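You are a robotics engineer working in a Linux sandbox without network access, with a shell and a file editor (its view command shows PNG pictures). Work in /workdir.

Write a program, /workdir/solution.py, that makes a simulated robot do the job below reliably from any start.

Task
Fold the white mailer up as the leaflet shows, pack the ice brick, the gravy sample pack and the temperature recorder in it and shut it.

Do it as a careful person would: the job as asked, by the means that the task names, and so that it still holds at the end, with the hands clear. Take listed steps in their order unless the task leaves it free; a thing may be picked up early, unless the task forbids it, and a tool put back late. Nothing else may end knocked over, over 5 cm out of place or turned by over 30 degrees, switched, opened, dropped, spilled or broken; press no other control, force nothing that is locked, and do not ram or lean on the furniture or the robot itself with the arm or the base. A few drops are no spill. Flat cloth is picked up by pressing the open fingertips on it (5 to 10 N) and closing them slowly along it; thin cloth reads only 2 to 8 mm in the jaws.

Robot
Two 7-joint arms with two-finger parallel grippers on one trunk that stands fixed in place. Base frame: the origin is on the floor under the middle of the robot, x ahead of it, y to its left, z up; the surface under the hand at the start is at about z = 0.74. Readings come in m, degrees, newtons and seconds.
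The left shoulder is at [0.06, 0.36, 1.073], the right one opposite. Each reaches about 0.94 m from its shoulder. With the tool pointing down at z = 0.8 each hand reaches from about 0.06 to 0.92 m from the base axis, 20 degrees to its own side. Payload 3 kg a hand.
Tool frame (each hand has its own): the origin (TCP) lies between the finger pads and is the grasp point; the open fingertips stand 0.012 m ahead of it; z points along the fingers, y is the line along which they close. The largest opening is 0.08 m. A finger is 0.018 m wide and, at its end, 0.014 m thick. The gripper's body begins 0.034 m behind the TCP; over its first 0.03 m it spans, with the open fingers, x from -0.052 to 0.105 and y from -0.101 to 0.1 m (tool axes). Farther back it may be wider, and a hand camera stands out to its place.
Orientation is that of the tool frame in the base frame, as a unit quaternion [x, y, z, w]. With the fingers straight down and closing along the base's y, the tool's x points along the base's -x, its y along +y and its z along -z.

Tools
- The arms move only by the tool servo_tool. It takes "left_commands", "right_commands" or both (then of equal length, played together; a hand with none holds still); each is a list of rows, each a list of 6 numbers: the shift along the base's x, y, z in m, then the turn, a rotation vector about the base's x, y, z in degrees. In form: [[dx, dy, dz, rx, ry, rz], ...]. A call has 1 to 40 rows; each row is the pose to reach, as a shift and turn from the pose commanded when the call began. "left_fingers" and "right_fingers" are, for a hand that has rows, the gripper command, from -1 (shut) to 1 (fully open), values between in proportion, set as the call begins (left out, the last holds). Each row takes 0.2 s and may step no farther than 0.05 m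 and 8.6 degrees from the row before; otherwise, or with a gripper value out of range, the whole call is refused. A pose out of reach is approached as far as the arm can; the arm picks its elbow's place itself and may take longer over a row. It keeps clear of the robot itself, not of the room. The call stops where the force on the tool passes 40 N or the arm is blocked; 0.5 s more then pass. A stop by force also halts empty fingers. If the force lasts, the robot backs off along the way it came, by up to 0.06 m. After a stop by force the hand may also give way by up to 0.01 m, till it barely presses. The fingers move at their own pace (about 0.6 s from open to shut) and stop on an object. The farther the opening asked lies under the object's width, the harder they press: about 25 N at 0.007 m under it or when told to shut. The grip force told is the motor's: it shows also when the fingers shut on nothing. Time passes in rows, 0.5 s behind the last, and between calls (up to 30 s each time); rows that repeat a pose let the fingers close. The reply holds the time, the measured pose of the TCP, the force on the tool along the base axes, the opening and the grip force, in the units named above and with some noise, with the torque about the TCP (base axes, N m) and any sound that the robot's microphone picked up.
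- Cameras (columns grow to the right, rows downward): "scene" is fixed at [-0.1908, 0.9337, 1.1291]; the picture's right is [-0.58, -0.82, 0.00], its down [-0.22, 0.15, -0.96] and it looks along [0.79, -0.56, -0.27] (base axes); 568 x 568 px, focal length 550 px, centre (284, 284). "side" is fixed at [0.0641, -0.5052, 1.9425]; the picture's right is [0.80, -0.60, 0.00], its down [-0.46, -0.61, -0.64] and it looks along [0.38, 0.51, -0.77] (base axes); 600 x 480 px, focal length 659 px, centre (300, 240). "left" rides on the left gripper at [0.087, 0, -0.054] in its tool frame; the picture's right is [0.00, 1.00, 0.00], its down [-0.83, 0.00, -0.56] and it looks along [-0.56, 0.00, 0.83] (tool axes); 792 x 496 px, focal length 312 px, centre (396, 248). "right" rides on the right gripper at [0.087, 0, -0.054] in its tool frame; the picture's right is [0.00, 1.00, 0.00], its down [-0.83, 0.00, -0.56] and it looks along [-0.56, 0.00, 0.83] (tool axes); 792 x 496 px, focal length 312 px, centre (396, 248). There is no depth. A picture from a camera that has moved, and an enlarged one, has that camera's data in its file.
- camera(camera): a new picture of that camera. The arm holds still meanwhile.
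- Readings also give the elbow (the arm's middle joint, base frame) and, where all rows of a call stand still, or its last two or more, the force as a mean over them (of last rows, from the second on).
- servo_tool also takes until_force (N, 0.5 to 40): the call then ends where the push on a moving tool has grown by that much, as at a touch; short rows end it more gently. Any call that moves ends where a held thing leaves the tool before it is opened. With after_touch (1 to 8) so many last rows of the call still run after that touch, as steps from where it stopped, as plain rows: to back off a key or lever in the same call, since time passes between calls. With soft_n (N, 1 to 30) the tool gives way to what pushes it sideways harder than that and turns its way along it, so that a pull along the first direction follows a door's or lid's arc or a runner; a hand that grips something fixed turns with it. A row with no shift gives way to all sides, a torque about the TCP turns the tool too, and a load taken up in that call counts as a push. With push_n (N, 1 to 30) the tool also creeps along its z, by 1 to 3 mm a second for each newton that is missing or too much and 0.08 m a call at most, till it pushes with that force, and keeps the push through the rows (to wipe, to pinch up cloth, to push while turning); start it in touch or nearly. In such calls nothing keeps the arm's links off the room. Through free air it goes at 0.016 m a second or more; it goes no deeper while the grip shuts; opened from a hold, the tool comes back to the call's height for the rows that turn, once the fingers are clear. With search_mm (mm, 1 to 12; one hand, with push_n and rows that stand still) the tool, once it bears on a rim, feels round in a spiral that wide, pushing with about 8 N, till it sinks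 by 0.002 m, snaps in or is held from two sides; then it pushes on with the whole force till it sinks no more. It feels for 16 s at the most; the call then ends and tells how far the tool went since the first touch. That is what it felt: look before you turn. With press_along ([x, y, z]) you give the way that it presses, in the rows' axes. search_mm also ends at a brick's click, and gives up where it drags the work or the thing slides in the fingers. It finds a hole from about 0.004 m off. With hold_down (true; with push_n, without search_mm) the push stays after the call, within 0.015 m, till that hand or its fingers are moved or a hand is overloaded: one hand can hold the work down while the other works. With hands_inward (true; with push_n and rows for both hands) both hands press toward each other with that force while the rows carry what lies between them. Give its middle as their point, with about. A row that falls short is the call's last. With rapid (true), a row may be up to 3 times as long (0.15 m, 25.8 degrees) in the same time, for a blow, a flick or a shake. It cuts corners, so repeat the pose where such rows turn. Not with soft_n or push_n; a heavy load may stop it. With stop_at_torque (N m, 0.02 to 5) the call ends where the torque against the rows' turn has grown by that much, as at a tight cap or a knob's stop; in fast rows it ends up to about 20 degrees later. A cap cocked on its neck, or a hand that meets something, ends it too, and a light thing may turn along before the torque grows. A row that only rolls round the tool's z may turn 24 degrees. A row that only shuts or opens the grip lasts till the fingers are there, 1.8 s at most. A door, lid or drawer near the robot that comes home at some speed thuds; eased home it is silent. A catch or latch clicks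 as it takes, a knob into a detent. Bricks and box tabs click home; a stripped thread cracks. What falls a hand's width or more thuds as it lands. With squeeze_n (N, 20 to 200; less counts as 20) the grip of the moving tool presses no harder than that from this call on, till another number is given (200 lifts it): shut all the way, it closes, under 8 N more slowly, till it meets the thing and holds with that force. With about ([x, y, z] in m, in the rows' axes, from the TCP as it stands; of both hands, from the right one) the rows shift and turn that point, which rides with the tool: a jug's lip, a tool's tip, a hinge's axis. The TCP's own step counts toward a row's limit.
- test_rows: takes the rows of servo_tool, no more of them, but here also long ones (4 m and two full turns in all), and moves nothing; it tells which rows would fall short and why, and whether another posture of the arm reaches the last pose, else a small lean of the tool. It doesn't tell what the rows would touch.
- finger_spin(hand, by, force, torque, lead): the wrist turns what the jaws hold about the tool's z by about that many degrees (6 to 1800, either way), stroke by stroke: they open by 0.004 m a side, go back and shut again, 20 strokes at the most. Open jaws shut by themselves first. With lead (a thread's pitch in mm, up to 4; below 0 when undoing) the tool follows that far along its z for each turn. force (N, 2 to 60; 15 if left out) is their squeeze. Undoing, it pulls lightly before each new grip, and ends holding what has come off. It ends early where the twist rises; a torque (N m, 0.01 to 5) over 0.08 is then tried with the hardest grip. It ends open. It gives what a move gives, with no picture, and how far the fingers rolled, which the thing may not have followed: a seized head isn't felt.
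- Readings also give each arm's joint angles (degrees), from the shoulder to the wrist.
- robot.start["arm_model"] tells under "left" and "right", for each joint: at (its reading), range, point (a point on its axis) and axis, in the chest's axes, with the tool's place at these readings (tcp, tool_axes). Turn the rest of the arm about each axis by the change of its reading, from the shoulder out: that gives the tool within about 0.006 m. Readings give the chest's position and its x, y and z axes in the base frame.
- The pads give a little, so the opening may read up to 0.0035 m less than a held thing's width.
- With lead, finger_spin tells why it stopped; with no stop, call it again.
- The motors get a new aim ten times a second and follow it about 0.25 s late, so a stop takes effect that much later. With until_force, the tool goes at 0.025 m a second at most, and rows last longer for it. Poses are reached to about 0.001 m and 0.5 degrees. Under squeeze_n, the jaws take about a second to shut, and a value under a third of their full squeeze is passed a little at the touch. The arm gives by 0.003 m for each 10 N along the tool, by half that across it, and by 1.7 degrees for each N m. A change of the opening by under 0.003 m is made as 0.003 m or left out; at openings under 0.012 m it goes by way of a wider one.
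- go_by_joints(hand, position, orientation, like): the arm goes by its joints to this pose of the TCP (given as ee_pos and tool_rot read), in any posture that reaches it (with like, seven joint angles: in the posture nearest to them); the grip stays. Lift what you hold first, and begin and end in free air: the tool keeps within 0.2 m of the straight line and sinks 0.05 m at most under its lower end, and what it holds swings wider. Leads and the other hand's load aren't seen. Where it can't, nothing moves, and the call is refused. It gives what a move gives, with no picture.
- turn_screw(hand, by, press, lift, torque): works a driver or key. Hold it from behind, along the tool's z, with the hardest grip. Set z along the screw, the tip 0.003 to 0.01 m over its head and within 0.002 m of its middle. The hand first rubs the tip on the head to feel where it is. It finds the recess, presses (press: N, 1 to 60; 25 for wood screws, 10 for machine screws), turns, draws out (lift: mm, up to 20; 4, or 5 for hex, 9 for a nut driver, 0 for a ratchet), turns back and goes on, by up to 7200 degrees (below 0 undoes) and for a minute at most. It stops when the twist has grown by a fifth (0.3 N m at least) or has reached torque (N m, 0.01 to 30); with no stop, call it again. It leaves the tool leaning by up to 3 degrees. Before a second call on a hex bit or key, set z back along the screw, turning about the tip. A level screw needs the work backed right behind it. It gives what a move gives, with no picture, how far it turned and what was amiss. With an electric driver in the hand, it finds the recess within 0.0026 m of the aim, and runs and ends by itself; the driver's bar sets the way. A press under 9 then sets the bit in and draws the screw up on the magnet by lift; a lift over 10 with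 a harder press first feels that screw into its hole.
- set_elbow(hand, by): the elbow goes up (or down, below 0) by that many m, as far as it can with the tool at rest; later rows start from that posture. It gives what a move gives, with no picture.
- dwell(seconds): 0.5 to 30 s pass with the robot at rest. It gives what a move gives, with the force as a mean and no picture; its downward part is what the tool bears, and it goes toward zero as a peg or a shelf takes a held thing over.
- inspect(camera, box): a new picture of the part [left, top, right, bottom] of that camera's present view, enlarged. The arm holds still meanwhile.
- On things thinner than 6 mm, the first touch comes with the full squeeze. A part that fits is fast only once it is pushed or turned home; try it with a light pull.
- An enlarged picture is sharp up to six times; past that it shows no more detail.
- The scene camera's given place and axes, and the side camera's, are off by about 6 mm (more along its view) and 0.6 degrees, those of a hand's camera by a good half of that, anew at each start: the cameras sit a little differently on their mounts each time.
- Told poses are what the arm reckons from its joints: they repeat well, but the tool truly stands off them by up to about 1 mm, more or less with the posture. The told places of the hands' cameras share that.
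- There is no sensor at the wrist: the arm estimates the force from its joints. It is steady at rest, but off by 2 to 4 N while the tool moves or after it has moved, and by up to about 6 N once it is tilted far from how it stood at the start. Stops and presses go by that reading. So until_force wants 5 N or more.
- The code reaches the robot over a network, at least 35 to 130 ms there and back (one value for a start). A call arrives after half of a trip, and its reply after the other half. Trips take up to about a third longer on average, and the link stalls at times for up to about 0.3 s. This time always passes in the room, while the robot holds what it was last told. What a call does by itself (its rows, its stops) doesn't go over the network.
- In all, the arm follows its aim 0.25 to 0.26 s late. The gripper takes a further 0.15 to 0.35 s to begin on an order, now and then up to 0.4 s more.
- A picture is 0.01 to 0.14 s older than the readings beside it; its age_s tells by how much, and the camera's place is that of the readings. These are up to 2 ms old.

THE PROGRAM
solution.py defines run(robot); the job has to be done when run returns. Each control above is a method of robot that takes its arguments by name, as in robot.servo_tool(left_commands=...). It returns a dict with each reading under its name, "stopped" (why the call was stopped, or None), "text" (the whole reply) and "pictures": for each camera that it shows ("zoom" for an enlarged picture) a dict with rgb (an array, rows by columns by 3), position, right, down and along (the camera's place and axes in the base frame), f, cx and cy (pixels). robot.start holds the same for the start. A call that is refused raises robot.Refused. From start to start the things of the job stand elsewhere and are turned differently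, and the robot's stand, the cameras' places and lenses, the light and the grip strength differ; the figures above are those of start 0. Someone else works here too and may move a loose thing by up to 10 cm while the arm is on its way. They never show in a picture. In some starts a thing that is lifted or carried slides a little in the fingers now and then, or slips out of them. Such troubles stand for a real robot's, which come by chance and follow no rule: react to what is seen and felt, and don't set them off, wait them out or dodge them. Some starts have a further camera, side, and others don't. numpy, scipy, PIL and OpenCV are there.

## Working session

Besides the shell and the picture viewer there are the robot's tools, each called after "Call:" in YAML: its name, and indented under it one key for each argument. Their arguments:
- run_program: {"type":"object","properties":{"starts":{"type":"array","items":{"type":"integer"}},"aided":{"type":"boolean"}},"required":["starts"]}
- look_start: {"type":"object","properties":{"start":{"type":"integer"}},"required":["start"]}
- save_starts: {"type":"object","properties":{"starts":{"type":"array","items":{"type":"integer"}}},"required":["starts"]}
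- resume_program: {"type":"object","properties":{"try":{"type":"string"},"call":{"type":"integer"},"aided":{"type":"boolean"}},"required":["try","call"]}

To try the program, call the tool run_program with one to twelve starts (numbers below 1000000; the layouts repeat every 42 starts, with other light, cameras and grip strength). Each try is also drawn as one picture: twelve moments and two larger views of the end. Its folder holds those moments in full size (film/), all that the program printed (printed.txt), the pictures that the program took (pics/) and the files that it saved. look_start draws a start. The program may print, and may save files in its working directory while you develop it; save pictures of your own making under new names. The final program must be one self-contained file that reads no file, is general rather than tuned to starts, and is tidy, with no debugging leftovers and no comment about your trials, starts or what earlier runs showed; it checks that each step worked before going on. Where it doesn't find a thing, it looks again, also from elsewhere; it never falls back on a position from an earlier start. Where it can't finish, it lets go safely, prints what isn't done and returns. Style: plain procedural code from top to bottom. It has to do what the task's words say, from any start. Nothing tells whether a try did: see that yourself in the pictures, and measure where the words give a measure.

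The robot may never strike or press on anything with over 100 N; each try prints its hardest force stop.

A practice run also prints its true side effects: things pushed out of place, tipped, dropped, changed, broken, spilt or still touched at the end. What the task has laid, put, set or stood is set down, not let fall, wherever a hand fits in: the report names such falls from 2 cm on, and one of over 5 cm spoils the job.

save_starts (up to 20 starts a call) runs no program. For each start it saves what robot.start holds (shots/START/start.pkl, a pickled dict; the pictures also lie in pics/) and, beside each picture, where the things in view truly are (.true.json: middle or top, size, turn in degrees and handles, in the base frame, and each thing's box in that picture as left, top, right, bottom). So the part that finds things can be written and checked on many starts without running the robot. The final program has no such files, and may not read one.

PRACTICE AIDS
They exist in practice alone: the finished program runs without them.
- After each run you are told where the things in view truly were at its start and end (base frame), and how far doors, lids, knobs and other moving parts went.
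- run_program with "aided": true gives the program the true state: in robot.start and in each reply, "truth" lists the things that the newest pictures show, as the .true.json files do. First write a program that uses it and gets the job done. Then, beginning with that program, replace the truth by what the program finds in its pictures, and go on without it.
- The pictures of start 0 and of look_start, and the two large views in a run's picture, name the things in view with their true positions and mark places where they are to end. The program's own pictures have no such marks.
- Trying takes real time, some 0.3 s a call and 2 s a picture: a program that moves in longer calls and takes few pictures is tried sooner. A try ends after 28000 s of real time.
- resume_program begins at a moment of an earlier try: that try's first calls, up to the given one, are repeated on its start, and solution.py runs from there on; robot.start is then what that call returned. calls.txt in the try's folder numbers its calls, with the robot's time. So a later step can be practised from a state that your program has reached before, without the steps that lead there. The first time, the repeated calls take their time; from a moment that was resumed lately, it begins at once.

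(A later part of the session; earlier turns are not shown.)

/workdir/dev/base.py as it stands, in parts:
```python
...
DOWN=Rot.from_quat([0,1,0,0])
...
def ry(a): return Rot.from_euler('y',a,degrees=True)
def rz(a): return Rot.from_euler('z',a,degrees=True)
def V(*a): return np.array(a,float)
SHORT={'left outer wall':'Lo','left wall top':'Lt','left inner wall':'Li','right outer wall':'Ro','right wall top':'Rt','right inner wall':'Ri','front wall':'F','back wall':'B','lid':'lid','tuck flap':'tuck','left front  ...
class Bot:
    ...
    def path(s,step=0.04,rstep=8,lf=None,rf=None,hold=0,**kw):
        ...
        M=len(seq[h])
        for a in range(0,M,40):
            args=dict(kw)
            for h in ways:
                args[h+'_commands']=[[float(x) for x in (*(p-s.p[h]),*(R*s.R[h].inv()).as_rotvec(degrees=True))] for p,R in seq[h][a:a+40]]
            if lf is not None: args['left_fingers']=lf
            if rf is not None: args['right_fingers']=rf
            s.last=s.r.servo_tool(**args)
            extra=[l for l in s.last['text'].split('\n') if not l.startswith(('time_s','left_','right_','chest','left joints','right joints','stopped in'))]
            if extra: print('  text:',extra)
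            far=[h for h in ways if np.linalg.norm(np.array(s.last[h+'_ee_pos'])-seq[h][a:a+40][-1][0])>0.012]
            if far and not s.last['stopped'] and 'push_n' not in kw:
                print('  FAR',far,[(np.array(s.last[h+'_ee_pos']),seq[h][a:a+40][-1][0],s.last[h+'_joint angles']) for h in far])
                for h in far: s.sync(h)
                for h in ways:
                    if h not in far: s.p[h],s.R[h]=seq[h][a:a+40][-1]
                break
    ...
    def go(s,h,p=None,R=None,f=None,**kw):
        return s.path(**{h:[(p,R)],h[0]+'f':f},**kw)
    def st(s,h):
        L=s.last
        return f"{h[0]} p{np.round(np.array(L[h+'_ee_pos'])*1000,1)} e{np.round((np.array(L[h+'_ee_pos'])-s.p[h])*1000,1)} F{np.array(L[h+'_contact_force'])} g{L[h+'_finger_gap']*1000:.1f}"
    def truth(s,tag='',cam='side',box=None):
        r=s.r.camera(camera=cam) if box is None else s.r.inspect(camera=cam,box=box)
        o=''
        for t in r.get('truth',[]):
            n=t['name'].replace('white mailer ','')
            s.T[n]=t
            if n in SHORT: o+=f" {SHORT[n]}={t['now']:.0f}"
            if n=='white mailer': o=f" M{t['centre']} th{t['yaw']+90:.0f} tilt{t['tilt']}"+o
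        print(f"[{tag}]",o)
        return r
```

Call:
run_program:
  starts: [13]
  aided: true

```text
start 13: the program ran to its end; ended at 46 s after 35 calls; force stops 1, the hardest at 40 N; side effects: sample box right side is still touched; picture: runs/008_start13/film.png
truly, at the start (base frame, m): white mailer middle [0.509, 0.205, 0.741], turned -91.0 degrees; ice brick middle [0.441, -0.219, 0.748], turned 154.0 degrees; white mailer inside top [0.513, 0.205, 0.743], turned -91.0 degrees; gravy sample pack middle [0.604, -0.243, 0.748], turned 106.0 degrees; temperature recorder middle [0.697, -0.028, 0.748], turned -155.0 degrees; white mailer left back ear middle [0.604, 0.324, 0.741], turned to 0.0 degrees (shut 90.0, open 0.0); white mailer left outer wall middle [0.512, 0.338, 0.741], turned to -0.0 degrees (shut 90.0, open 0.0); white mailer left wall top middle [0.512, 0.376, 0.741], turned to 0.0 degrees (shut 90.0, open 0.0); white mailer left lid wing middle [0.697, 0.314, 0.741], turned to 0.0 degrees (shut 90.0, open 0.0); white mailer left inner wall middle [0.513, 0.413, 0.741], turned to 0.0 degrees (shut 90.0, open 0.0); white mailer back wall middle [0.603, 0.203, 0.741], turned to -0.0 degrees (shut 90.0, open 0.0); white mailer lid middle [0.695, 0.201, 0.741], turned to -0.0 degrees (shut 90.0, open 0.0); white mailer right inner wall middle [0.505, -0.003, 0.741], turned to 0.0 degrees (shut 90.0, open 0.0); white mailer left front ear middle [0.419, 0.328, 0.741], turned to -0.0 degrees (shut 90.0, open 0.0); white mailer right wall top middle [0.506, 0.034, 0.741], turned to 0.0 degrees (shut 90.0, open 0.0); white mailer front wall middle [0.416, 0.207, 0.741], turned to 0.0 degrees (shut 90.0, open 0.0)
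truly, at the end (base frame, m): white mailer middle [0.513, 0.206, 0.741], turned -90.0 degrees; ice brick middle [0.441, -0.219, 0.748], turned 154.0 degrees; white mailer inside top [0.517, 0.206, 0.743], turned -90.0 degrees; gravy sample pack middle [0.604, -0.243, 0.748], turned 106.0 degrees; temperature recorder middle [0.697, -0.028, 0.748], turned -155.0 degrees; white mailer right outer wall middle [0.512, 0.073, 0.741], turned to -0.0 degrees (shut 90.0, open 0.0); white mailer right wall top middle [0.512, 0.035, 0.742], turned to 1.1 degrees (shut 90.0, open 0.0); white mailer right back ear middle [0.605, 0.084, 0.742], turned to 0.3 degrees (shut 90.0, open 0.0); white mailer right inner wall middle [0.512, -0.002, 0.742], turned to -0.0 degrees (shut 90.0, open 0.0); white mailer front wall middle [0.42, 0.206, 0.741], turned to -0.0 degrees (shut 90.0, open 0.0); white mailer left front ear middle [0.421, 0.327, 0.742], turned to 0.0 degrees (shut 90.0, open 0.0); white mailer right front ear middle [0.42, 0.085, 0.742], turned to 0.3 degrees (shut 90.0, open 0.0); white mailer back wall middle [0.606, 0.206, 0.741], turned to -0.0 degrees (shut 90.0, open 0.0); white mailer right lid wing middle [0.698, 0.093, 0.742], turned to 0.2 degrees (shut 90.0, open 0.0); white mailer left outer wall middle [0.513, 0.339, 0.742], turned to 0.0 degrees (shut 90.0, open 0.0); white mailer left wall top middle [0.513, 0.377, 0.742], turned to -0.0 degrees (shut 90.0, open 0.0)
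truly, parts that move: white mailer left back ear turns from 90 (shut) to 0 (open) degrees: 0 at the start, 0 to 0 on the way, 0 at the end; white mailer left outer wall turns from 90 (shut) to 0 (open) degrees: -0 at the start, -0 to -0 on the way, 0 at the end; white mailer left wall top turns from 90 (shut) to 0 (open) degrees: 0 at the start, 0 to 0 on the way, -0 at the end; white mailer left lid wing turns from 90 (shut) to 0 (open) degrees: 0 at the start, 0 to 0 on the way, 0 at the end; white mailer left inner wall turns from 90 (shut) to 0 (open) degrees: 0 at the start, 0 to 0 on the way, 0 at the end; white mailer back wall turns from 90 (shut) to 0 (open) degrees: -0 at the start, -0 to -0 on the way, -0 at the end; white mailer lid turns from 90 (shut) to 0 (open) degrees: -0 at the start, -0 to -0 on the way, -0 at the end; white mailer right inner wall turns from 90 (shut) to 0 (open) degrees: 0 at the start, 0 to 0 on the way, -0 at the end
```

```bash
cd /workdir; cut -c1-200 runs/008_start13/log.txt | sed -E 's/ [A-Za-z]+=-?0\b//g'
```

```text
  text: ['stops so far: 1, the hardest at 40 N']
  stopped: stopped in row 2 (right hand): the force on the tool passed its limit at 40 N (the readings are from after the stop); the commanded pose is now the measured one
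r p[538.2  75.4 755.4] e[0. 0. 0.] F[-0.1  1.4  0.8] g3.7 l p[366.8 264.8 756.4] e[0. 0. 0.] F[-0.2  1.5 -0.1] g0.0 [15.5, 16.9, -1.4, 165.6, -11.7, -2.0, 26.0]
[start]  M[0.511, 0.205, 0.741] th-1 tilt0 Rt=1
  text: ['stops so far: 1, the hardest at 40 N']
l p[378.3 264.3 756.5] e[-0.5 -0.5  0.1] F[-2.3  1.   0.1] g0.0
  text: ['stops so far: 1, the hardest at 40 N']
l p[389.  264.9 790.5] e[-0.   0.1 -0.3] F[-0.9  0.1 -0.2] g0.0
[at 30]  M[0.511, 0.205, 0.741] th-1 tilt0 Rt=1
  text: ['stops so far: 1, the hardest at 40 N']
l p[413.9 264.5 815.6] e[-0.3 -0.3 -0.4] F[-1.5 -0.2 -0.6] g0.0
[at 60]  M[0.511, 0.205, 0.741] th-1 tilt0 Rt=1
  text: ['stops so far: 1, the hardest at 40 N']
  text: ['stops so far: 1, the hardest at 40 N']
[pushed 0]  M[0.511, 0.205, 0.742] th-1 tilt0 Rt=1
l p[413.9 264.9 795.8] e[-0.3  0.1 -0.2] F[-0.3 -0.2  0. ] g0.0
  text: ['stops so far: 1, the hardest at 40 N']
[released]  M[0.511, 0.205, 0.741] th-1 tilt0 Rt=1
  text: ['stops so far: 1, the hardest at 40 N']
[pushed 0.02]  M[0.511, 0.205, 0.741] th-1 tilt0 Rt=1
l p[434.1 264.4 795.3] e[-0.1 -0.4 -0.7] F[-0.4 -0.8  0.1] g0.0
  text: ['stops so far: 1, the hardest at 40 N']
[released]  M[0.511, 0.205, 0.742] th-1 tilt0 Rt=1
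  text: ['stops so far: 1, the hardest at 40 N']
[pushed 0.035]  M[0.512, 0.205, 0.742] th-1 tilt0 Rt=1
l p[449.4 264.9 796. ] e[0.2 0.1 0. ] F[-1.5  0.4  0.8] g0.0
  text: ['stops so far: 1, the hardest at 40 N']
[released]  M[0.512, 0.205, 0.741] th0 tilt0 Rt=1
  text: ['stops so far: 1, the hardest at 40 N']
[pushed 0.05]  M[0.512, 0.206, 0.741] th0 tilt0 Rt=1
l p[463.9 264.2 795.8] e[-0.3 -0.6 -0.2] F[-1.9  0.6 -0.8] g0.0
  text: ['stops so far: 1, the hardest at 40 N']
[released]  M[0.512, 0.206, 0.741] th0 tilt0 Rt=1
  text: ['stops so far: 1, the hardest at 40 N']
[pushed 0.065]  M[0.512, 0.206, 0.742] th0 tilt0 Rt=1
l p[478.4 264.8 795.5] e[-0.8  0.  -0.5] F[-1.2 -0.5  0.7] g0.0
  text: ['stops so far: 1, the hardest at 40 N']
[released]  M[0.512, 0.206, 0.742] th0 tilt0 Rt=1
  text: ['stops so far: 1, the hardest at 40 N']
[pushed 0.08]  M[0.513, 0.206, 0.742] th0 tilt0 Rt=1
l p[493.7 264.5 795.4] e[-0.5 -0.3 -0.6] F[-2.3  0.1  0.7] g0.0
  text: ['stops so far: 1, the hardest at 40 N']
[released]  M[0.513, 0.206, 0.742] th0 tilt0 Rt=1
[later]  M[0.513, 0.206, 0.741] th0 tilt0 Rt=1
```

```bash
cd /workdir
python3 - <<'EOF'
s=open('dev/base.py').read()
s=s.replace("'stopped in'))","'stopped in','stops so far'))")
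s=s.replace("""o+=f" {SHORT[n]}={t['now']:.0f}\"""","""o+=f" {SHORT[n]}={t['now']:.0f}" if abs(t['now'])>0.9 else ''""")
s+='''    def press(s,h,depth=0.003,reach=0.012):
        s.go(h,s.p[h]-V(0,0,reach),until_force=5,step=0.002)
        z=s.p[h][2]
        s.go(h,s.p[h]-V(0,0,depth),step=0.0015)
        return z
def logto():
    import sys
    sys.stdout=open('log.txt','w',buffering=1)
'''
open('dev/base.py','w').write(s)
EOF
cat dev/base.py > solution.py; cat >> solution.py <<'EOF'
def run(robot):
    logto()
    b=Bot(robot)
    C=V(0.509,0.205,0.74)
    b.path(right=[(C+V(0.03,-0.13,0.08),rz(90)*DOWN)],left=[(C+V(-0.141,0.06,0.08),DOWN)],lf=-1,rf=-1)
    b.path(right=[(C+V(0.03,-0.13,0.022),None)],left=[(C+V(-0.143,0.06,0.018),None)])
    print(b.press('right',0.004),b.st('right')); print(b.press('left',-0.0005))
    print(b.st('right'),b.st('left'),b.last['left_joint angles'])
    box=[260,280,460,440]
    b.truth('start','scene',box)
    b.go('left',b.p['left']+V(0.012,0,0),until_force=5,step=0.001); print(b.st('left'))
    L=0.0688
    Hg=b.p['left']+V(L+0.001,0,0)
    def at(a):
        a=np.radians(a); return Hg+L*V(-np.cos(a),0,np.sin(a))
    for a in (30,60):
        b.path(left=[(at(x),None) for x in np.linspace(a-30,a,8)]); print(b.st('left'))
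        b.truth(f'at {a}','scene',box)
    b.go('left',b.p['left']+V(0,0,-0.02))
    p=b.p['left'].copy()
    for d in (0,0.02,0.035,0.05,0.065,0.08):
        b.go('left',p+V(d,0,0),step=0.01); b.truth(f'pushed {d}','scene',box); print(b.st('left'))
        b.go('left',p+V(-0.04,0,0)); b.truth(f'released','scene',box)
    robot.dwell(seconds=20)
    b.truth(f'later','scene',box)
EOF
```

```text
(no output)
```

Call:
run_program:
  starts: [13]
  aided: true

```text
start 13: the program ran to its end; ended at 58 s after 39 calls; force stops 1, the hardest at 40 N; side effects: sample box right side is still touched; picture: runs/009_start13/film.png
truly, at the start (base frame, m): white mailer middle [0.509, 0.205, 0.741], turned -91.0 degrees; ice brick middle [0.441, -0.219, 0.748], turned 154.0 degrees; white mailer inside top [0.513, 0.205, 0.743], turned -91.0 degrees; gravy sample pack middle [0.604, -0.243, 0.748], turned 106.0 degrees; temperature recorder middle [0.697, -0.028, 0.748], turned -155.0 degrees; white mailer left back ear middle [0.604, 0.324, 0.741], turned to 0.0 degrees (shut 90.0, open 0.0); white mailer left outer wall middle [0.512, 0.338, 0.741], turned to -0.0 degrees (shut 90.0, open 0.0); white mailer left wall top middle [0.512, 0.376, 0.741], turned to 0.0 degrees (shut 90.0, open 0.0); white mailer left lid wing middle [0.697, 0.314, 0.741], turned to 0.0 degrees (shut 90.0, open 0.0); white mailer left inner wall middle [0.513, 0.413, 0.741], turned to 0.0 degrees (shut 90.0, open 0.0); white mailer back wall middle [0.603, 0.203, 0.741], turned to -0.0 degrees (shut 90.0, open 0.0); white mailer lid middle [0.695, 0.201, 0.741], turned to -0.0 degrees (shut 90.0, open 0.0); white mailer right inner wall middle [0.505, -0.003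, 0.741], turned to 0.0 degrees (shut 90.0, open 0.0); white mailer left front ear middle [0.419, 0.328, 0.741], turned to -0.0 degrees (shut 90.0, open 0.0); white mailer right wall top middle [0.506, 0.034, 0.741], turned to 0.0 degrees (shut 90.0, open 0.0); white mailer front wall middle [0.416, 0.207, 0.741], turned to 0.0 degrees (shut 90.0, open 0.0)
truly, at the end (base frame, m): white mailer middle [0.518, 0.206, 0.741], turned -91.0 degrees; ice brick middle [0.441, -0.219, 0.748], turned 154.0 degrees; white mailer inside top [0.522, 0.206, 0.743], turned -91.0 degrees; gravy sample pack middle [0.604, -0.243, 0.748], turned 106.0 degrees; temperature recorder middle [0.697, -0.028, 0.748], turned -155.0 degrees; white mailer right outer wall middle [0.517, 0.073, 0.741], turned to -0.0 degrees (shut 90.0, open 0.0); white mailer right wall top middle [0.516, 0.036, 0.742], turned to 0.1 degrees (shut 90.0, open 0.0); white mailer right back ear middle [0.609, 0.084, 0.742], turned to 0.0 degrees (shut 90.0, open 0.0); white mailer right inner wall middle [0.516, -0.002, 0.742], turned to -0.0 degrees (shut 90.0, open 0.0); white mailer front wall middle [0.425, 0.208, 0.742], turned to 0.1 degrees (shut 90.0, open 0.0); white mailer left front ear middle [0.428, 0.329, 0.742], turned to 0.0 degrees (shut 90.0, open 0.0); white mailer right front ear middle [0.425, 0.086, 0.742], turned to -0.0 degrees (shut 90.0, open 0.0); white mailer back wall middle [0.612, 0.205, 0.741], turned to -0.0 degrees (shut 90.0, open 0.0); white mailer right lid wing middle [0.703, 0.091, 0.742], turned to 0.0 degrees (shut 90.0, open 0.0); white mailer left outer wall middle [0.52, 0.339, 0.742], turned to 0.0 degrees (shut 90.0, open 0.0); white mailer left wall top middle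 [0.521, 0.377, 0.742], turned to -0.0 degrees (shut 90.0, open 0.0)
truly, parts that move: white mailer left back ear turns from 90 (shut) to 0 (open) degrees: 0 at the start, 0 to 0 on the way, 0 at the end; white mailer left outer wall turns from 90 (shut) to 0 (open) degrees: -0 at the start, -0 to -0 on the way, 0 at the end; white mailer left wall top turns from 90 (shut) to 0 (open) degrees: 0 at the start, 0 to 0 on the way, -0 at the end; white mailer left lid wing turns from 90 (shut) to 0 (open) degrees: 0 at the start, 0 to 0 on the way, 0 at the end; white mailer left inner wall turns from 90 (shut) to 0 (open) degrees: 0 at the start, 0 to 0 on the way, 0 at the end; white mailer back wall turns from 90 (shut) to 0 (open) degrees: -0 at the start, -0 to -0 on the way, -0 at the end; white mailer lid turns from 90 (shut) to 0 (open) degrees: -0 at the start, -0 to -0 on the way, -0 at the end; white mailer right inner wall turns from 90 (shut) to 0 (open) degrees: 0 at the start, 0 to 0 on the way, -0 at the end
```

```bash
cd /workdir; cut -c1-200 runs/009_start13/log.txt
```

```text
0.7552 r p[539.1  75.2 755.1] e[0.4 0.3 3.9] F[-2.6 -0.9  7.2] g0.0
  stopped: stopped in row 5 (left hand): the force on the tool passed its limit at 40 N (the readings are from after the stop); the commanded pose is now the measured one
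0.7521
r p[539.3  75.2 755.1] e[0.6 0.3 3.9] F[-0.4  0.4 -0.2] g0.0 l p[365.6 265.1 752.1] e[-0.1 -0.2 -0.5] F[0.1 0.2 1.8] g0.0 [17.7, 18.1, -3.2, 165.7, -11.2, -3.9, 26.0]
[start]  M[0.51, 0.205, 0.741] th-1 tilt0
l p[377.6 264.9 752.4] e[-0.1 -0.4 -0.2] F[-1.2 -0.1  0.1] g0.0
l p[388.3 264.7 786.7] e[ 0.4 -0.6 -0.3] F[-0.3 -0.7 -0.5] g0.0
[at 30]  M[0.515, 0.205, 0.741] th-2 tilt0
l p[413.2 265.3 811.7] e[ 0.1  0.  -0.5] F[-2.3  0.7  0.5] g0.0
[at 60]  M[0.515, 0.205, 0.741] th-2 tilt0
[pushed 0]  M[0.516, 0.205, 0.742] th-1 tilt0
l p[413.1 265.  791.6] e[ 0.  -0.3 -0.6] F[-0.6  0.3  2.2] g0.0
[released]  M[0.516, 0.205, 0.742] th-1 tilt0
[pushed 0.02]  M[0.516, 0.205, 0.741] th-1 tilt0
l p[433.5 264.6 792. ] e[ 0.4 -0.7 -0.2] F[-1.   0.3  0.8] g0.0
[released]  M[0.516, 0.206, 0.741] th-1 tilt0
[pushed 0.035]  M[0.516, 0.206, 0.741] th-1 tilt0
l p[448.  265.3 791.7] e[-0.1  0.  -0.5] F[-2.4  0.3  0.9] g0.0
[released]  M[0.517, 0.206, 0.741] th-1 tilt0
[pushed 0.05]  M[0.517, 0.206, 0.741] th-1 tilt0
l p[463.5 265.3 792.4] e[0.4 0.  0.2] F[-0.8  0.4  0.3] g0.0
[released]  M[0.517, 0.206, 0.741] th-1 tilt0
[pushed 0.065]  M[0.517, 0.206, 0.741] th-1 tilt0
l p[478.6 265.1 792.1] e[ 0.5 -0.2 -0.1] F[-2.3 -0.3  2.5] g0.0
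[released]  M[0.518, 0.206, 0.741] th-1 tilt0
[pushed 0.08]  M[0.518, 0.206, 0.742] th-1 tilt0
l p[493.  265.2 792. ] e[-0.1 -0.1 -0.2] F[-1.7 -0.4  1.4] g0.0
[released]  M[0.518, 0.206, 0.742] th-1 tilt0
[later]  M[0.518, 0.206, 0.741] th-1 tilt0
```

```bash
cd /workdir; cat dev/base.py > solution.py; cat >> solution.py <<'EOF'
def run(robot):
    logto()
    b=Bot(robot)
    C=V(0.509,0.205,0.74)
    for h,P,z0 in (('left',V(0.40,0.45,0),0.7523),('left',V(0.366,0.265,0),0.7523),('left',V(0.52,0.22,0),0.7553)):
        b.go(h,P+V(0,0,0.80),DOWN,f=-1,hold=5)
        for step in (0.001,0.002,0.004):
            b.go(h,P+V(0,0,z0+0.006))
            b.go(h,P+V(0,0,z0-0.006),until_force=5,step=step)
            print(P,step,b.last['stopped'] and b.last['stopped'][:80],b.st(h))
        b.go(h,P+V(0,0,z0+0.002))
        for k in range(8):
            b.go(h,P+V(0,0,z0+0.001-0.001*k),step=0.0005,hold=2); print(k,b.st(h))
        b.go(h,P+V(0,0,z0+0.004))
        b.go(h,P+V(0,0,z0-0.004),step=0.002,hold=2); print('direct',b.st(h))
        b.go(h,P+V(0,0,0.80))
EOF
```

```text
(no output)
```

Call:
run_program:
  starts: [13]

```text
start 13: the program ran to its end; ended at 76 s after 57 calls; force stops 2, the hardest at 40 N; side effects: none; picture: runs/010_start13/film.png
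truly, at the start (base frame, m): white mailer middle [0.509, 0.205, 0.741], turned -91.0 degrees; ice brick middle [0.441, -0.219, 0.748], turned 154.0 degrees; white mailer inside top [0.513, 0.205, 0.743], turned -91.0 degrees; gravy sample pack middle [0.604, -0.243, 0.748], turned 106.0 degrees; temperature recorder middle [0.697, -0.028, 0.748], turned -155.0 degrees; white mailer left back ear middle [0.604, 0.324, 0.741], turned to 0.0 degrees (shut 90.0, open 0.0); white mailer left outer wall middle [0.512, 0.338, 0.741], turned to -0.0 degrees (shut 90.0, open 0.0); white mailer left wall top middle [0.512, 0.376, 0.741], turned to 0.0 degrees (shut 90.0, open 0.0); white mailer left lid wing middle [0.697, 0.314, 0.741], turned to 0.0 degrees (shut 90.0, open 0.0); white mailer left inner wall middle [0.513, 0.413, 0.741], turned to 0.0 degrees (shut 90.0, open 0.0); white mailer back wall middle [0.603, 0.203, 0.741], turned to -0.0 degrees (shut 90.0, open 0.0); white mailer lid middle [0.695, 0.201, 0.741], turned to -0.0 degrees (shut 90.0, open 0.0); white mailer right inner wall middle [0.505, -0.003, 0.741], turned to 0.0 degrees (shut 90.0, open 0.0); white mailer left front ear middle [0.419, 0.328, 0.741], turned to -0.0 degrees (shut 90.0, open 0.0); white mailer right wall top middle [0.506, 0.034, 0.741], turned to 0.0 degrees (shut 90.0, open 0.0); white mailer front wall middle [0.416, 0.207, 0.741], turned to 0.0 degrees (shut 90.0, open 0.0)
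truly, at the end (base frame, m): white mailer middle [0.509, 0.205, 0.741], turned -91.0 degrees; ice brick middle [0.441, -0.219, 0.748], turned 154.0 degrees; white mailer inside top [0.513, 0.205, 0.743], turned -91.0 degrees; gravy sample pack middle [0.604, -0.243, 0.748], turned 106.0 degrees; temperature recorder middle [0.697, -0.028, 0.748], turned -155.0 degrees; white mailer back wall middle [0.603, 0.203, 0.742], turned to 0.0 degrees (shut 90.0, open 0.0); white mailer front wall middle [0.416, 0.207, 0.742], turned to 0.0 degrees (shut 90.0, open 0.0); white mailer left outer wall middle [0.512, 0.338, 0.742], turned to 0.0 degrees (shut 90.0, open 0.0); white mailer left back ear middle [0.603, 0.324, 0.742], turned to 0.0 degrees (shut 90.0, open 0.0); white mailer left front ear middle [0.419, 0.328, 0.742], turned to 0.0 degrees (shut 90.0, open 0.0); white mailer right outer wall middle [0.506, 0.072, 0.742], turned to 0.0 degrees (shut 90.0, open 0.0); white mailer left wall top middle [0.512, 0.376, 0.742], turned to -0.0 degrees (shut 90.0, open 0.0); white mailer right back ear middle [0.599, 0.082, 0.742], turned to 0.0 degrees (shut 90.0, open 0.0); white mailer right front ear middle [0.415, 0.085, 0.742], turned to 0.0 degrees (shut 90.0, open 0.0); white mailer lid middle [0.694, 0.201, 0.742], turned to -0.0 degrees (shut 90.0, open 0.0); white mailer right wall top middle [0.506, 0.034, 0.742], turned to -0.0 degrees (shut 90.0, open 0.0)
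truly, parts that move: white mailer left back ear turns from 90 (shut) to 0 (open) degrees: 0 at the start, 0 to 0 on the way, 0 at the end; white mailer left outer wall turns from 90 (shut) to 0 (open) degrees: -0 at the start, -0 to -0 on the way, 0 at the end; white mailer left wall top turns from 90 (shut) to 0 (open) degrees: 0 at the start, 0 to 0 on the way, -0 at the end; white mailer left lid wing turns from 90 (shut) to 0 (open) degrees: 0 at the start, 0 to 0 on the way, 0 at the end; white mailer left inner wall turns from 90 (shut) to 0 (open) degrees: 0 at the start, 0 to 0 on the way, 0 at the end; white mailer back wall turns from 90 (shut) to 0 (open) degrees: -0 at the start, -0 to -0 on the way, 0 at the end; white mailer lid turns from 90 (shut) to 0 (open) degrees: -0 at the start, -0 to -0 on the way, -0 at the end; white mailer right inner wall turns from 90 (shut) to 0 (open) degrees: 0 at the start, 0 to 0 on the way, 0 at the end
```

```bash
cd /workdir; cut -c1-200 runs/010_start13/log.txt
```

```text
  stopped: stopped in row 9 (left hand): the force on the tool passed its limit at 40 N (the readings are from after the stop); the commanded pose is now the measured one
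[0.4  0.45 0.  ] 0.001 stopped in row 9 (left hand): the force on the tool passed its limit at 40 N (th l p[400.1 450.1 752.2] e[0. 0. 0.] F[-0.6  0.2  1.2] g10.0
[0.4  0.45 0.  ] 0.002 stopped in row 5 (left hand): the force on the tool changed by as much as was as l p[400.5 449.6 752.1] e[0. 0. 0.] F[-0.4 -0.8  2. ] g0.0
[0.4  0.45 0.  ] 0.004 stopped in row 3 (left hand): the force on the tool changed by as much as was as l p[399.6 449.8 752.2] e[0. 0. 0.] F[-0.5  0.1  1.5] g0.0
0 l p[399.5 450.8 753. ] e[-0.5  0.8 -0.3] F[-0.4 -0.6  0.5] g0.0
1 l p[399.3 450.8 752. ] e[-0.7  0.8 -0.3] F[-0.5 -0.4  0.9] g0.0
2 l p[399.4 450.8 751.9] e[-0.6  0.8  0.6] F[-0.9 -0.6  3.6] g0.0
3 l p[399.4 450.8 751.9] e[-0.6  0.8  1.6] F[-1.9 -0.5  6.8] g0.0
4 l p[399.4 450.8 751.9] e[-0.6  0.8  2.6] F[-2.5 -0.6  9.7] g0.0
5 l p[399.4 450.8 751.9] e[-0.6  0.8  3.6] F[-3.2 -0.8 12.7] g0.0
6 l p[399.4 450.8 751.9] e[-0.6  0.8  4.6] F[-3.8 -0.9 15.6] g0.0
7 l p[399.4 450.8 751.9] e[-0.6  0.8  5.6] F[-4.5 -1.  18.6] g0.0
direct l p[399.7 450.8 752. ] e[-0.3  0.8  3.7] F[-3.6 -0.9 12.8] g0.0
[0.366 0.265 0.   ] 0.001 stopped in row 9 (left hand): the force on the tool changed by as much as was as l p[366.  266.  752.1] e[0. 0. 0.] F[1.6 0.3 0.2] g0.0
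[0.366 0.265 0.   ] 0.002 stopped in row 5 (left hand): the force on the tool changed by as much as was as l p[366.1 264.6 752.1] e[0. 0. 0.] F[1.4 0.3 0.7] g0.0
  stopped: stopped in row 3 (left hand): the force on the tool passed its limit at 40 N (the readings are from after the stop); the commanded pose is now the measured one
[0.366 0.265 0.   ] 0.004 stopped in row 3 (left hand): the force on the tool passed its limit at 40 N (th l p[366.5 265.2 752.3] e[0. 0. 0.] F[ 0.5 -0.4  1. ] g0.0
0 l p[366.1 265.5 753.2] e[ 0.1  0.5 -0.1] F[0.1 0.3 0.8] g0.0
1 l p[366.2 265.4 752.2] e[ 0.2  0.4 -0.1] F[0.  0.4 1.2] g0.0
2 l p[366.3 265.4 752.2] e[0.3 0.4 0.9] F[-0.4  0.5  4.1] g0.0
3 l p[366.3 265.4 752.1] e[0.3 0.4 1.8] F[-1.2  0.8  7.6] g0.0
4 l p[366.3 265.4 752.1] e[0.3 0.4 2.8] F[-1.9  1.  10.4] g0.0
5 l p[366.3 265.4 752.1] e[0.3 0.4 3.8] F[-2.5  1.3 13.7] g0.0
6 l p[366.3 265.4 752.1] e[0.3 0.4 4.8] F[-3.1  1.5 16.7] g0.0
7 l p[366.3 265.4 752.1] e[0.3 0.4 5.8] F[-3.7  1.8 19.8] g0.0
direct l p[365.9 265.3 751.9] e[-0.1  0.3  3.6] F[-2.1  0.9 14.1] g0.0
[0.52 0.22 0.  ] 0.001 stopped in row 9 (left hand): the force on the tool changed by as much as was as l p[519.5 219.8 755. ] e[0. 0. 0.] F[0.8 0.1 2.4] g0.0
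[0.52 0.22 0.  ] 0.002 stopped in row 5 (left hand): the force on the tool changed by as much as was as l p[520.1 219.9 754.9] e[0. 0. 0.] F[ 0.8 -0.2  2. ] g0.0
[0.52 0.22 0.  ] 0.004 stopped in row 3 (left hand): the force on the tool changed by as much as was as l p[520.1 219.9 754.8] e[0. 0. 0.] F[0.4 0.5 3.1] g0.0
0 l p[520.  220.  755.9] e[ 0.   0.  -0.4] F[0.5 0.9 0.9] g0.0
1 l p[520.  220.2 754.8] e[ 0.   0.2 -0.5] F[0.9 0.8 1.6] g0.0
2 l p[520.  220.2 754.8] e[0.  0.2 0.5] F[0.1 1.  3.9] g0.0
3 l p[520.  220.2 754.8] e[0.  0.2 1.5] F[-0.7  1.3  6.5] g0.0
4 l p[520.  220.2 754.7] e[0.  0.2 2.4] F[-1.6  1.7  9. ] g0.0
5 l p[520.  220.2 754.7] e[0.  0.2 3.4] F[-2.4  1.9 11.5] g0.0
6 l p[520.  220.2 754.7] e[0.  0.2 4.4] F[-2.4  2.  11.5] g0.0
7 l p[520.1 220.2 754.7] e[0.1 0.2 5.4] F[-3.3  2.3 14.1] g0.0
direct l p[519.8 220.4 754.8] e[-0.2  0.4  3.5] F[-3.   1.1 11.6] g0.0
```

```bash
cd /workdir
cat dev/base.py > solution.py; cat >> solution.py <<'EOF'
def run(robot):
    logto()
    b=Bot(robot)
    C=V(0.509,0.205,0.74)
    b.path(right=[(C+V(0.03,-0.13,0.08),rz(90)*DOWN)],left=[(C+V(-0.141,0.06,0.08),DOWN)],lf=-1,rf=-1)
    b.path(right=[(C+V(0.03,-0.13,0.02),None)],left=[(C+V(-0.143,0.06,0.018),None)])
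    b.path(right=[(C+V(0.03,-0.13,0.011),None)],left=[(C+V(-0.143,0.06,0.0127),None)],step=0.002)
    print(b.st('right'),b.st('left'),b.last['left_joint angles'])
    box=[260,280,460,440]
    for k in range(5):
        b.go('left',b.p['left']+V(0.002,0,0),step=0.001); print(b.st('left'))
    b.truth('start','scene',box)
    L=0.0688
    Hg=b.p['left']+V(L,0,0)
    def at(a):
        a=np.radians(a); return Hg+L*V(-np.cos(a),0,np.sin(a))
    for a in (30,60):
        b.path(left=[(at(x),None) for x in np.linspace(a-30,a,8)]); print(b.st('left'))
        b.truth(f'at {a}','scene',box)
    b.go('left',b.p['left']+V(0,0,-0.02))
    p=b.p['left'].copy()
    for d in (0,0.02,0.035,0.05,0.065,0.08):
        b.go('left',p+V(d,0,0),step=0.01); b.truth(f'pushed {d}','scene',box); print(b.st('left'))
        b.go('left',p+V(-0.04,0,0)); b.truth(f'released','scene',box)
    robot.dwell(seconds=20)
    b.truth(f'later','scene',box)
EOF
```

```text
(no output)
```

Call:
run_program:
  starts: [13]
  aided: true

```text
start 13: the program ran to its end; ended at 56 s after 40 calls; force stops 0; side effects: sample box right side is still touched; picture: runs/011_start13/film.png
truly, at the start (base frame, m): white mailer middle [0.509, 0.205, 0.741], turned -91.0 degrees; ice brick middle [0.441, -0.219, 0.748], turned 154.0 degrees; white mailer inside top [0.513, 0.205, 0.743], turned -91.0 degrees; gravy sample pack middle [0.604, -0.243, 0.748], turned 106.0 degrees; temperature recorder middle [0.697, -0.028, 0.748], turned -155.0 degrees; white mailer left back ear middle [0.604, 0.324, 0.741], turned to 0.0 degrees (shut 90.0, open 0.0); white mailer left outer wall middle [0.512, 0.338, 0.741], turned to -0.0 degrees (shut 90.0, open 0.0); white mailer left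 wall top middle [0.512, 0.376, 0.741], turned to 0.0 degrees (shut 90.0, open 0.0); white mailer left lid wing middle [0.697, 0.314, 0.741], turned to 0.0 degrees (shut 90.0, open 0.0); white mailer left inner wall middle [0.513, 0.413, 0.741], turned to 0.0 degrees (shut 90.0, open 0.0); white mailer back wall middle [0.603, 0.203, 0.741], turned to -0.0 degrees (shut 90.0, open 0.0); white mailer lid middle [0.695, 0.201, 0.741], turned to -0.0 degrees (shut 90.0, open 0.0); white mailer right inner wall middle [0.505, -0.003, 0.741], turned to 0.0 degrees (shut 90.0, open 0.0); white mailer left front ear middle [0.419, 0.328, 0.741], turned to -0.0 degrees (shut 90.0, open 0.0); white mailer right wall top middle [0.506, 0.034, 0.741], turned to 0.0 degrees (shut 90.0, open 0.0); white mailer front wall middle [0.416, 0.207, 0.741], turned to 0.0 degrees (shut 90.0, open 0.0)
truly, at the end (base frame, m): white mailer middle [0.527, 0.207, 0.742], turned -98.0 degrees; ice brick middle [0.441, -0.219, 0.748], turned 154.0 degrees; white mailer inside top [0.531, 0.207, 0.743], turned -98.0 degrees; gravy sample pack middle [0.604, -0.243, 0.748], turned 106.0 degrees; temperature recorder middle [0.697, -0.028, 0.748], turned -155.0 degrees; white mailer right outer wall middle [0.509, 0.075, 0.741], turned to -0.0 degrees (shut 90.0, open 0.0); white mailer right wall top middle [0.504, 0.038, 0.742], turned to 1.0 degrees (shut 90.0, open 0.0); white mailer right back ear middle [0.602, 0.075, 0.742], turned to 0.8 degrees (shut 90.0, open 0.0); white mailer right inner wall middle [0.499, 0.001, 0.742], turned to 0.3 degrees (shut 90.0, open 0.0); white mailer front wall middle [0.434, 0.22, 0.742], turned to -0.0 degrees (shut 90.0, open 0.0); white mailer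 left front ear middle [0.452, 0.34, 0.742], turned to -0.0 degrees (shut 90.0, open 0.0); white mailer right front ear middle [0.419, 0.099, 0.742], turned to 0.4 degrees (shut 90.0, open 0.0); white mailer back wall middle [0.62, 0.195, 0.742], turned to 0.0 degrees (shut 90.0, open 0.0); white mailer right lid wing middle [0.696, 0.071, 0.742], turned to 1.3 degrees (shut 90.0, open 0.0); white mailer left outer wall middle [0.544, 0.339, 0.742], turned to -0.0 degrees (shut 90.0, open 0.0); white mailer lid middle [0.711, 0.183, 0.742], turned to 0.0 degrees (shut 90.0, open 0.0)
truly, parts that move: white mailer left back ear turns from 90 (shut) to 0 (open) degrees: 0 at the start, 0 to 0 on the way, 0 at the end; white mailer left outer wall turns from 90 (shut) to 0 (open) degrees: -0 at the start, -0 to -0 on the way, -0 at the end; white mailer left wall top turns from 90 (shut) to 0 (open) degrees: 0 at the start, 0 to 0.4 on the way, 0.4 at the end; white mailer left lid wing turns from 90 (shut) to 0 (open) degrees: 0 at the start, 0 to 0 on the way, 0 at the end; white mailer left inner wall turns from 90 (shut) to 0 (open) degrees: 0 at the start, 0 to 0 on the way, 0 at the end; white mailer back wall turns from 90 (shut) to 0 (open) degrees: -0 at the start, -0 to 1.9 on the way, 0 at the end; white mailer lid turns from 90 (shut) to 0 (open) degrees: -0 at the start, -0 to -0 on the way, 0 at the end; white mailer right inner wall turns from 90 (shut) to 0 (open) degrees: 0 at the start, 0 to 0.4 on the way, 0.3 at the end
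```

```bash
cd /workdir; cut -c1-200 runs/011_start13/log.txt
```

```text
r p[539.1  74.8 754.9] e[ 0.1 -0.2  3.9] F[-1.3 -2.5  9. ] g0.0 l p[366.2 264.6 752.9] e[ 0.2 -0.4  0.2] F[-0.1  1.2  1.2] g0.0 [16.6, 18.0, -2.2, 165.6, -11.4, -3.4, 25.9]
l p[367.6 264.9 752.9] e[-0.4 -0.1  0.2] F[-1.   1.4  0.6] g0.0
l p[370.3 265.  753.2] e[0.3 0.  0.5] F[-1.3  1.6 -0.1] g0.0
l p[371.9 264.4 753.5] e[-0.1 -0.6  0.8] F[-1.5  1.8  0. ] g0.0
l p[373.8 264.9 752.6] e[-0.2 -0.1 -0.1] F[-2.2  1.6 -0.2] g0.0
l p[375.4 265.2 752.6] e[-0.6  0.2 -0.1] F[-4.   3.7  0.5] g0.0
[start]  M[0.511, 0.205, 0.741] th-1 tilt0
l p[383.9 265.7 786.4] e[-1.3  0.7 -0.7] F[-3.7  2.3 -3.1] g0.0
[at 30]  M[0.517, 0.206, 0.757] th-4 tilt8 Ro=8 RBe=8 F=6 RFe=4 B=2 Rw=5
l p[410.6 264.3 812.6] e[ 0.2 -0.7  0.3] F[-0.6 -0.7 -0.4] g0.0
[at 60]  M[0.527, 0.207, 0.742] th-8 tilt0 Rt=1 Rw=1
[pushed 0]  M[0.527, 0.207, 0.742] th-8 tilt0 Rt=1 Rw=1
l p[409.9 265.2 792.7] e[-0.5  0.2  0.4] F[-0.4  1.1  1.2] g0.0
[released]  M[0.527, 0.207, 0.742] th-8 tilt0 Rt=1 Rw=1
[pushed 0.02]  M[0.527, 0.207, 0.742] th-8 tilt0 Rt=1 Rw=1
l p[430.  265.2 791.9] e[-0.4  0.2 -0.4] F[-1.8  0.8 -0.2] g0.0
[released]  M[0.527, 0.207, 0.742] th-8 tilt0 Rt=1 Rw=1
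[pushed 0.035]  M[0.527, 0.207, 0.742] th-8 tilt0 Rt=1 Rw=1
l p[445.8 264.4 792. ] e[ 0.4 -0.6 -0.3] F[-1.   0.6  1. ] g0.0
[released]  M[0.527, 0.207, 0.742] th-8 tilt0 Rt=1 Rw=1
[pushed 0.05]  M[0.527, 0.207, 0.742] th-8 tilt0 Rt=1 Rw=1
l p[460.2 265.  792.4] e[-0.2  0.   0.1] F[-2.2 -0.7  1. ] g0.0
[released]  M[0.527, 0.207, 0.742] th-8 tilt0 Rt=1 Rw=1
[pushed 0.065]  M[0.527, 0.207, 0.742] th-8 tilt0 Rt=1 Rw=1
l p[475.7 264.4 792.7] e[ 0.3 -0.6  0.4] F[-1.   0.8 -0.9] g0.0
[released]  M[0.527, 0.207, 0.742] th-8 tilt0 Rt=1 Rw=1
[pushed 0.08]  M[0.527, 0.207, 0.742] th-8 tilt0 Rt=1 Rw=1
l p[490.1 264.9 792.7] e[-0.3 -0.1  0.4] F[-2.2 -0.1  0.9] g0.0
[released]  M[0.527, 0.207, 0.742] th-8 tilt0 Rt=1 Rw=1
[later]  M[0.527, 0.207, 0.742] th-8 tilt0 Rt=1 Rw=1
```

```bash
cd /workdir
cat dev/base.py > solution.py; cat >> solution.py <<'EOF'
def run(robot):
    logto()
    b=Bot(robot)
    C=V(0.509,0.205,0.74)
    b.path(right=[(V(0.52,-0.05,0.95),rz(90)*DOWN),(V(0.55,0.0,0.9),rz(180)*DOWN)],left=[(C+V(-0.141,0.1,0.2),DOWN)],lf=-1,rf=1)
    b.path(right=[(C+V(0.045,-0.0,0.08),ry(15)*rz(180)*DOWN)],left=[(C+V(-0.141,0.04,0.08),DOWN)],lf=-1,rf=1)
    b.path(right=[(C+V(0.045,-0.0,0.022),None)],left=[(C+V(-0.139,0.04,0.018),None)])
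    b.path(right=[(C+V(0.045,-0.0,0.0115),None)],left=[(C+V(-0.139,0.04,0.0127),None)],step=0.002)
    print(b.st('right'),b.st('left'),b.last['left_joint angles'])
    box=[260,280,460,440]
    for k in range(3):
        b.go('left',b.p['left']+V(0.002,0,0),step=0.001); print(b.st('left'))
    b.truth('start','scene',box)
    L=0.0688
    Hg=b.p['left']+V(L,0,0)
    def at(a):
        a=np.radians(a); return Hg+L*V(-np.cos(a),0,np.sin(a))
    for a in (20,40,60):
        b.path(left=[(at(x),None) for x in np.linspace(a-20,a,6)]); print(b.st('left'))
        b.truth(f'at {a}','scene',box)
    b.go('left',b.p['left']+V(0,0,-0.02),ry(-20)*DOWN)
    p=b.p['left'].copy()
    for d in (0,0.02,0.035,0.05,0.065):
        b.go('left',p+V(d,0,0),step=0.01); b.truth(f'pushed {d}','scene',box); print(b.st('left'))
        b.go('left',p+V(-0.03,0,0)); b.truth(f'released','scene',box)
    robot.dwell(seconds=20)
    b.truth(f'later','scene',box)
EOF
```

```text
(no output)
```

Call:
run_program:
  starts: [13]
  aided: true

```text
start 13: the program ran to its end; ended at 56 s after 37 calls; force stops 1, the hardest at 40 N; side effects: sample box is still touched; picture: runs/012_start13/film.png
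truly, at the start (base frame, m): white mailer middle [0.509, 0.205, 0.741], turned -91.0 degrees; ice brick middle [0.441, -0.219, 0.748], turned 154.0 degrees; white mailer inside top [0.513, 0.205, 0.743], turned -91.0 degrees; gravy sample pack middle [0.604, -0.243, 0.748], turned 106.0 degrees; temperature recorder middle [0.697, -0.028, 0.748], turned -155.0 degrees; white mailer left back ear middle [0.604, 0.324, 0.741], turned to 0.0 degrees (shut 90.0, open 0.0); white mailer left outer wall middle [0.512, 0.338, 0.741], turned to -0.0 degrees (shut 90.0, open 0.0); white mailer left wall top middle [0.512, 0.376, 0.741], turned to 0.0 degrees (shut 90.0, open 0.0); white mailer left lid wing middle [0.697, 0.314, 0.741], turned to 0.0 degrees (shut 90.0, open 0.0); white mailer left inner wall middle [0.513, 0.413, 0.741], turned to 0.0 degrees (shut 90.0, open 0.0); white mailer back wall middle [0.603, 0.203, 0.741], turned to -0.0 degrees (shut 90.0, open 0.0); white mailer lid middle [0.695, 0.201, 0.741], turned to -0.0 degrees (shut 90.0, open 0.0); white mailer right inner wall middle [0.505, -0.003, 0.741], turned to 0.0 degrees (shut 90.0, open 0.0); white mailer left front ear middle [0.419, 0.328, 0.741], turned to -0.0 degrees (shut 90.0, open 0.0); white mailer right wall top middle [0.506, 0.034, 0.741], turned to 0.0 degrees (shut 90.0, open 0.0); white mailer front wall middle [0.416, 0.207, 0.741], turned to 0.0 degrees (shut 90.0, open 0.0)
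truly, at the end (base frame, m): white mailer middle [0.523, 0.205, 0.741], turned -92.0 degrees; ice brick middle [0.441, -0.219, 0.748], turned 154.0 degrees; white mailer inside top [0.527, 0.205, 0.743], turned -92.0 degrees; gravy sample pack middle [0.604, -0.243, 0.748], turned 106.0 degrees; temperature recorder middle [0.697, -0.028, 0.748], turned -155.0 degrees; white mailer back wall middle [0.617, 0.202, 0.741], turned to -0.0 degrees (shut 90.0, open 0.0); white mailer front wall middle [0.43, 0.208, 0.746], turned to 7.3 degrees (shut 90.0, open 0.0); white mailer left front ear middle [0.436, 0.33, 0.746], turned to -0.1 degrees (shut 90.0, open 0.0); white mailer left back ear middle [0.62, 0.323, 0.742], turned to 0.1 degrees (shut 90.0, open 0.0); white mailer right back ear middle [0.611, 0.08, 0.742], turned to 0.2 degrees (shut 90.0, open 0.0); white mailer left outer wall middle [0.528, 0.338, 0.742], turned to 0.0 degrees (shut 90.0, open 0.0); white mailer right outer wall middle [0.518, 0.072, 0.742], turned to 0.0 degrees (shut 90.0, open 0.0); white mailer lid middle [0.708, 0.198, 0.741], turned to 0.0 degrees (shut 90.0, open 0.0); white mailer right front ear middle [0.427, 0.087, 0.746], turned to -0.0 degrees (shut 90.0, open 0.0); white mailer left wall top middle [0.529, 0.376, 0.742], turned to -0.0 degrees (shut 90.0, open 0.0); white mailer right wall top middle [0.517, 0.034, 0.742], turned to -0.0 degrees (shut 90.0, open 0.0)
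truly, parts that move: white mailer left back ear turns from 90 (shut) to 0 (open) degrees: 0 at the start, 0 to 0.2 on the way, 0.1 at the end; white mailer left outer wall turns from 90 (shut) to 0 (open) degrees: -0 at the start, -0 to 1.1 on the way, 0 at the end; white mailer left wall top turns from 90 (shut) to 0 (open) degrees: 0 at the start, -0.1 to 0 on the way, -0 at the end; white mailer left lid wing turns from 90 (shut) to 0 (open) degrees: 0 at the start, 0 to 0 on the way, 0 at the end; white mailer left inner wall turns from 90 (shut) to 0 (open) degrees: 0 at the start, 0 to 0 on the way, 0 at the end; white mailer back wall turns from 90 (shut) to 0 (open) degrees: -0 at the start, -0 to 8.8 on the way, -0 at the end; white mailer lid turns from 90 (shut) to 0 (open) degrees: -0 at the start, -0 to 0.1 on the way, 0 at the end; white mailer right inner wall turns from 90 (shut) to 0 (open) degrees: 0 at the start, 0 to 0 on the way, 0 at the end
```

```bash
cd /workdir; cut -c1-200 runs/012_start13/log.txt
```

```text
r p[554.7 205.4 756.9] e[0.7 0.4 5.4] F[-2.  -2.3  8.4] g80.0 l p[369.6 244.3 752.7] e[-0.4 -0.7  0. ] F[ 0.6 -0.5  1.4] g0.0 [18.5, 18.4, -2.0, 163.8, -15.5, -2.2, 32.2]
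l p[372.2 244.9 753. ] e[ 0.2 -0.1  0.3] F[-0.1 -0.5  0.4] g0.0
l p[373.5 244.7 753.2] e[-0.5 -0.3  0.5] F[-2.5  0.1  0.5] g0.0
l p[374.9 245.1 752.9] e[-1.1  0.1  0.2] F[-5.   0.4  0.8] g0.0
[start]  M[0.511, 0.205, 0.741] th-1 tilt0
l p[378.5 244.8 775.9] e[-1.6 -0.2 -0.3] F[-6.1 -0.8 -1.2] g0.0
[at 20]  M[0.513, 0.205, 0.747] th-1 tilt5 B=5 F=5
l p[388.3 245.1 796.2] e[-3.8  0.1 -0.7] F[-12.4   2.1  -0.1] g0.0
[at 40]  M[0.519, 0.204, 0.75] th-2 tilt9 B=9 F=12 Lo=1 Ro=1
  stopped: stopped in row 6 (right hand): the force on the tool passed its limit at 40 N (the readings are from after the stop); the commanded pose is now the measured one
l p[405.6 244.5 810.5] e[0. 0. 0.] F[0.2 0.6 0.7] g0.0
[at 60]  M[0.522, 0.204, 0.741] th-2 tilt0 F=7
[pushed 0]  M[0.522, 0.204, 0.741] th-2 tilt0 F=7
l p[406.3 244.1 790.3] e[ 0.7 -0.4 -0.2] F[-0.4  0.8  1.5] g0.0
[released]  M[0.522, 0.204, 0.741] th-2 tilt0 F=7
[pushed 0.02]  M[0.522, 0.204, 0.741] th-2 tilt0 F=7
l p[426.3 243.9 789.9] e[ 0.7 -0.6 -0.6] F[-2.5  1.   1. ] g0.0
[released]  M[0.522, 0.204, 0.741] th-2 tilt0 F=7
[pushed 0.035]  M[0.522, 0.204, 0.741] th-2 tilt0 F=7
l p[441.  244.  790.3] e[ 0.4 -0.5 -0.2] F[-1.2  0.7  0.7] g0.0
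[released]  M[0.522, 0.205, 0.741] th-2 tilt0 F=7
[pushed 0.05]  M[0.522, 0.205, 0.741] th-2 tilt0 F=7
l p[455.8 244.3 789.9] e[ 0.2 -0.2 -0.6] F[0.  1.2 0.4] g0.0
[released]  M[0.523, 0.205, 0.742] th-2 tilt0 F=7
[pushed 0.065]  M[0.523, 0.205, 0.741] th-2 tilt0 F=7
l p[471.  243.9 790.1] e[ 0.4 -0.6 -0.4] F[-2.1 -0.5  0.8] g0.0
[released]  M[0.523, 0.205, 0.741] th-2 tilt0 F=7
[later]  M[0.523, 0.205, 0.741] th-2 tilt0 F=7
```

```bash
cd /workdir; sed -i 's/V(0.045,-0.0,/V(0.012,-0.0,/g; s/b.path(left=\[(at(x),None) for x in np.linspace(a-20,a,6)\])/b.path(left=[(at(x),None) for x in np.linspace(a-20,a,6)])/; s/for a in (20,40,60):/for a in (20,40,60):/' solution.py; python3 - <<'EOF'
s=open('/workdir/solution.py').read()
s=s.replace("""    p=b.p['left'].copy()
    for d in""","""    p=b.p['left'].copy()
    b.truth('tilted','scene',box)
    for d in""")
s=s.replace("""        b.go('left',p+V(d,0,0),step=0.01);""","""        if d==0.035: b.go('right',b.p['right']+V(0,0,0.006),step=0.003); b.go('right',b.p['right']+V(0.025,0,0)); b.go('right',b.p['right']-V(0,0,0.006),step=0.002)
        b.go('left',p+V(d,0,0),step=0.01);""")
open('/workdir/solution.py','w').write(s)
EOF
```

```text
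(no output)
```

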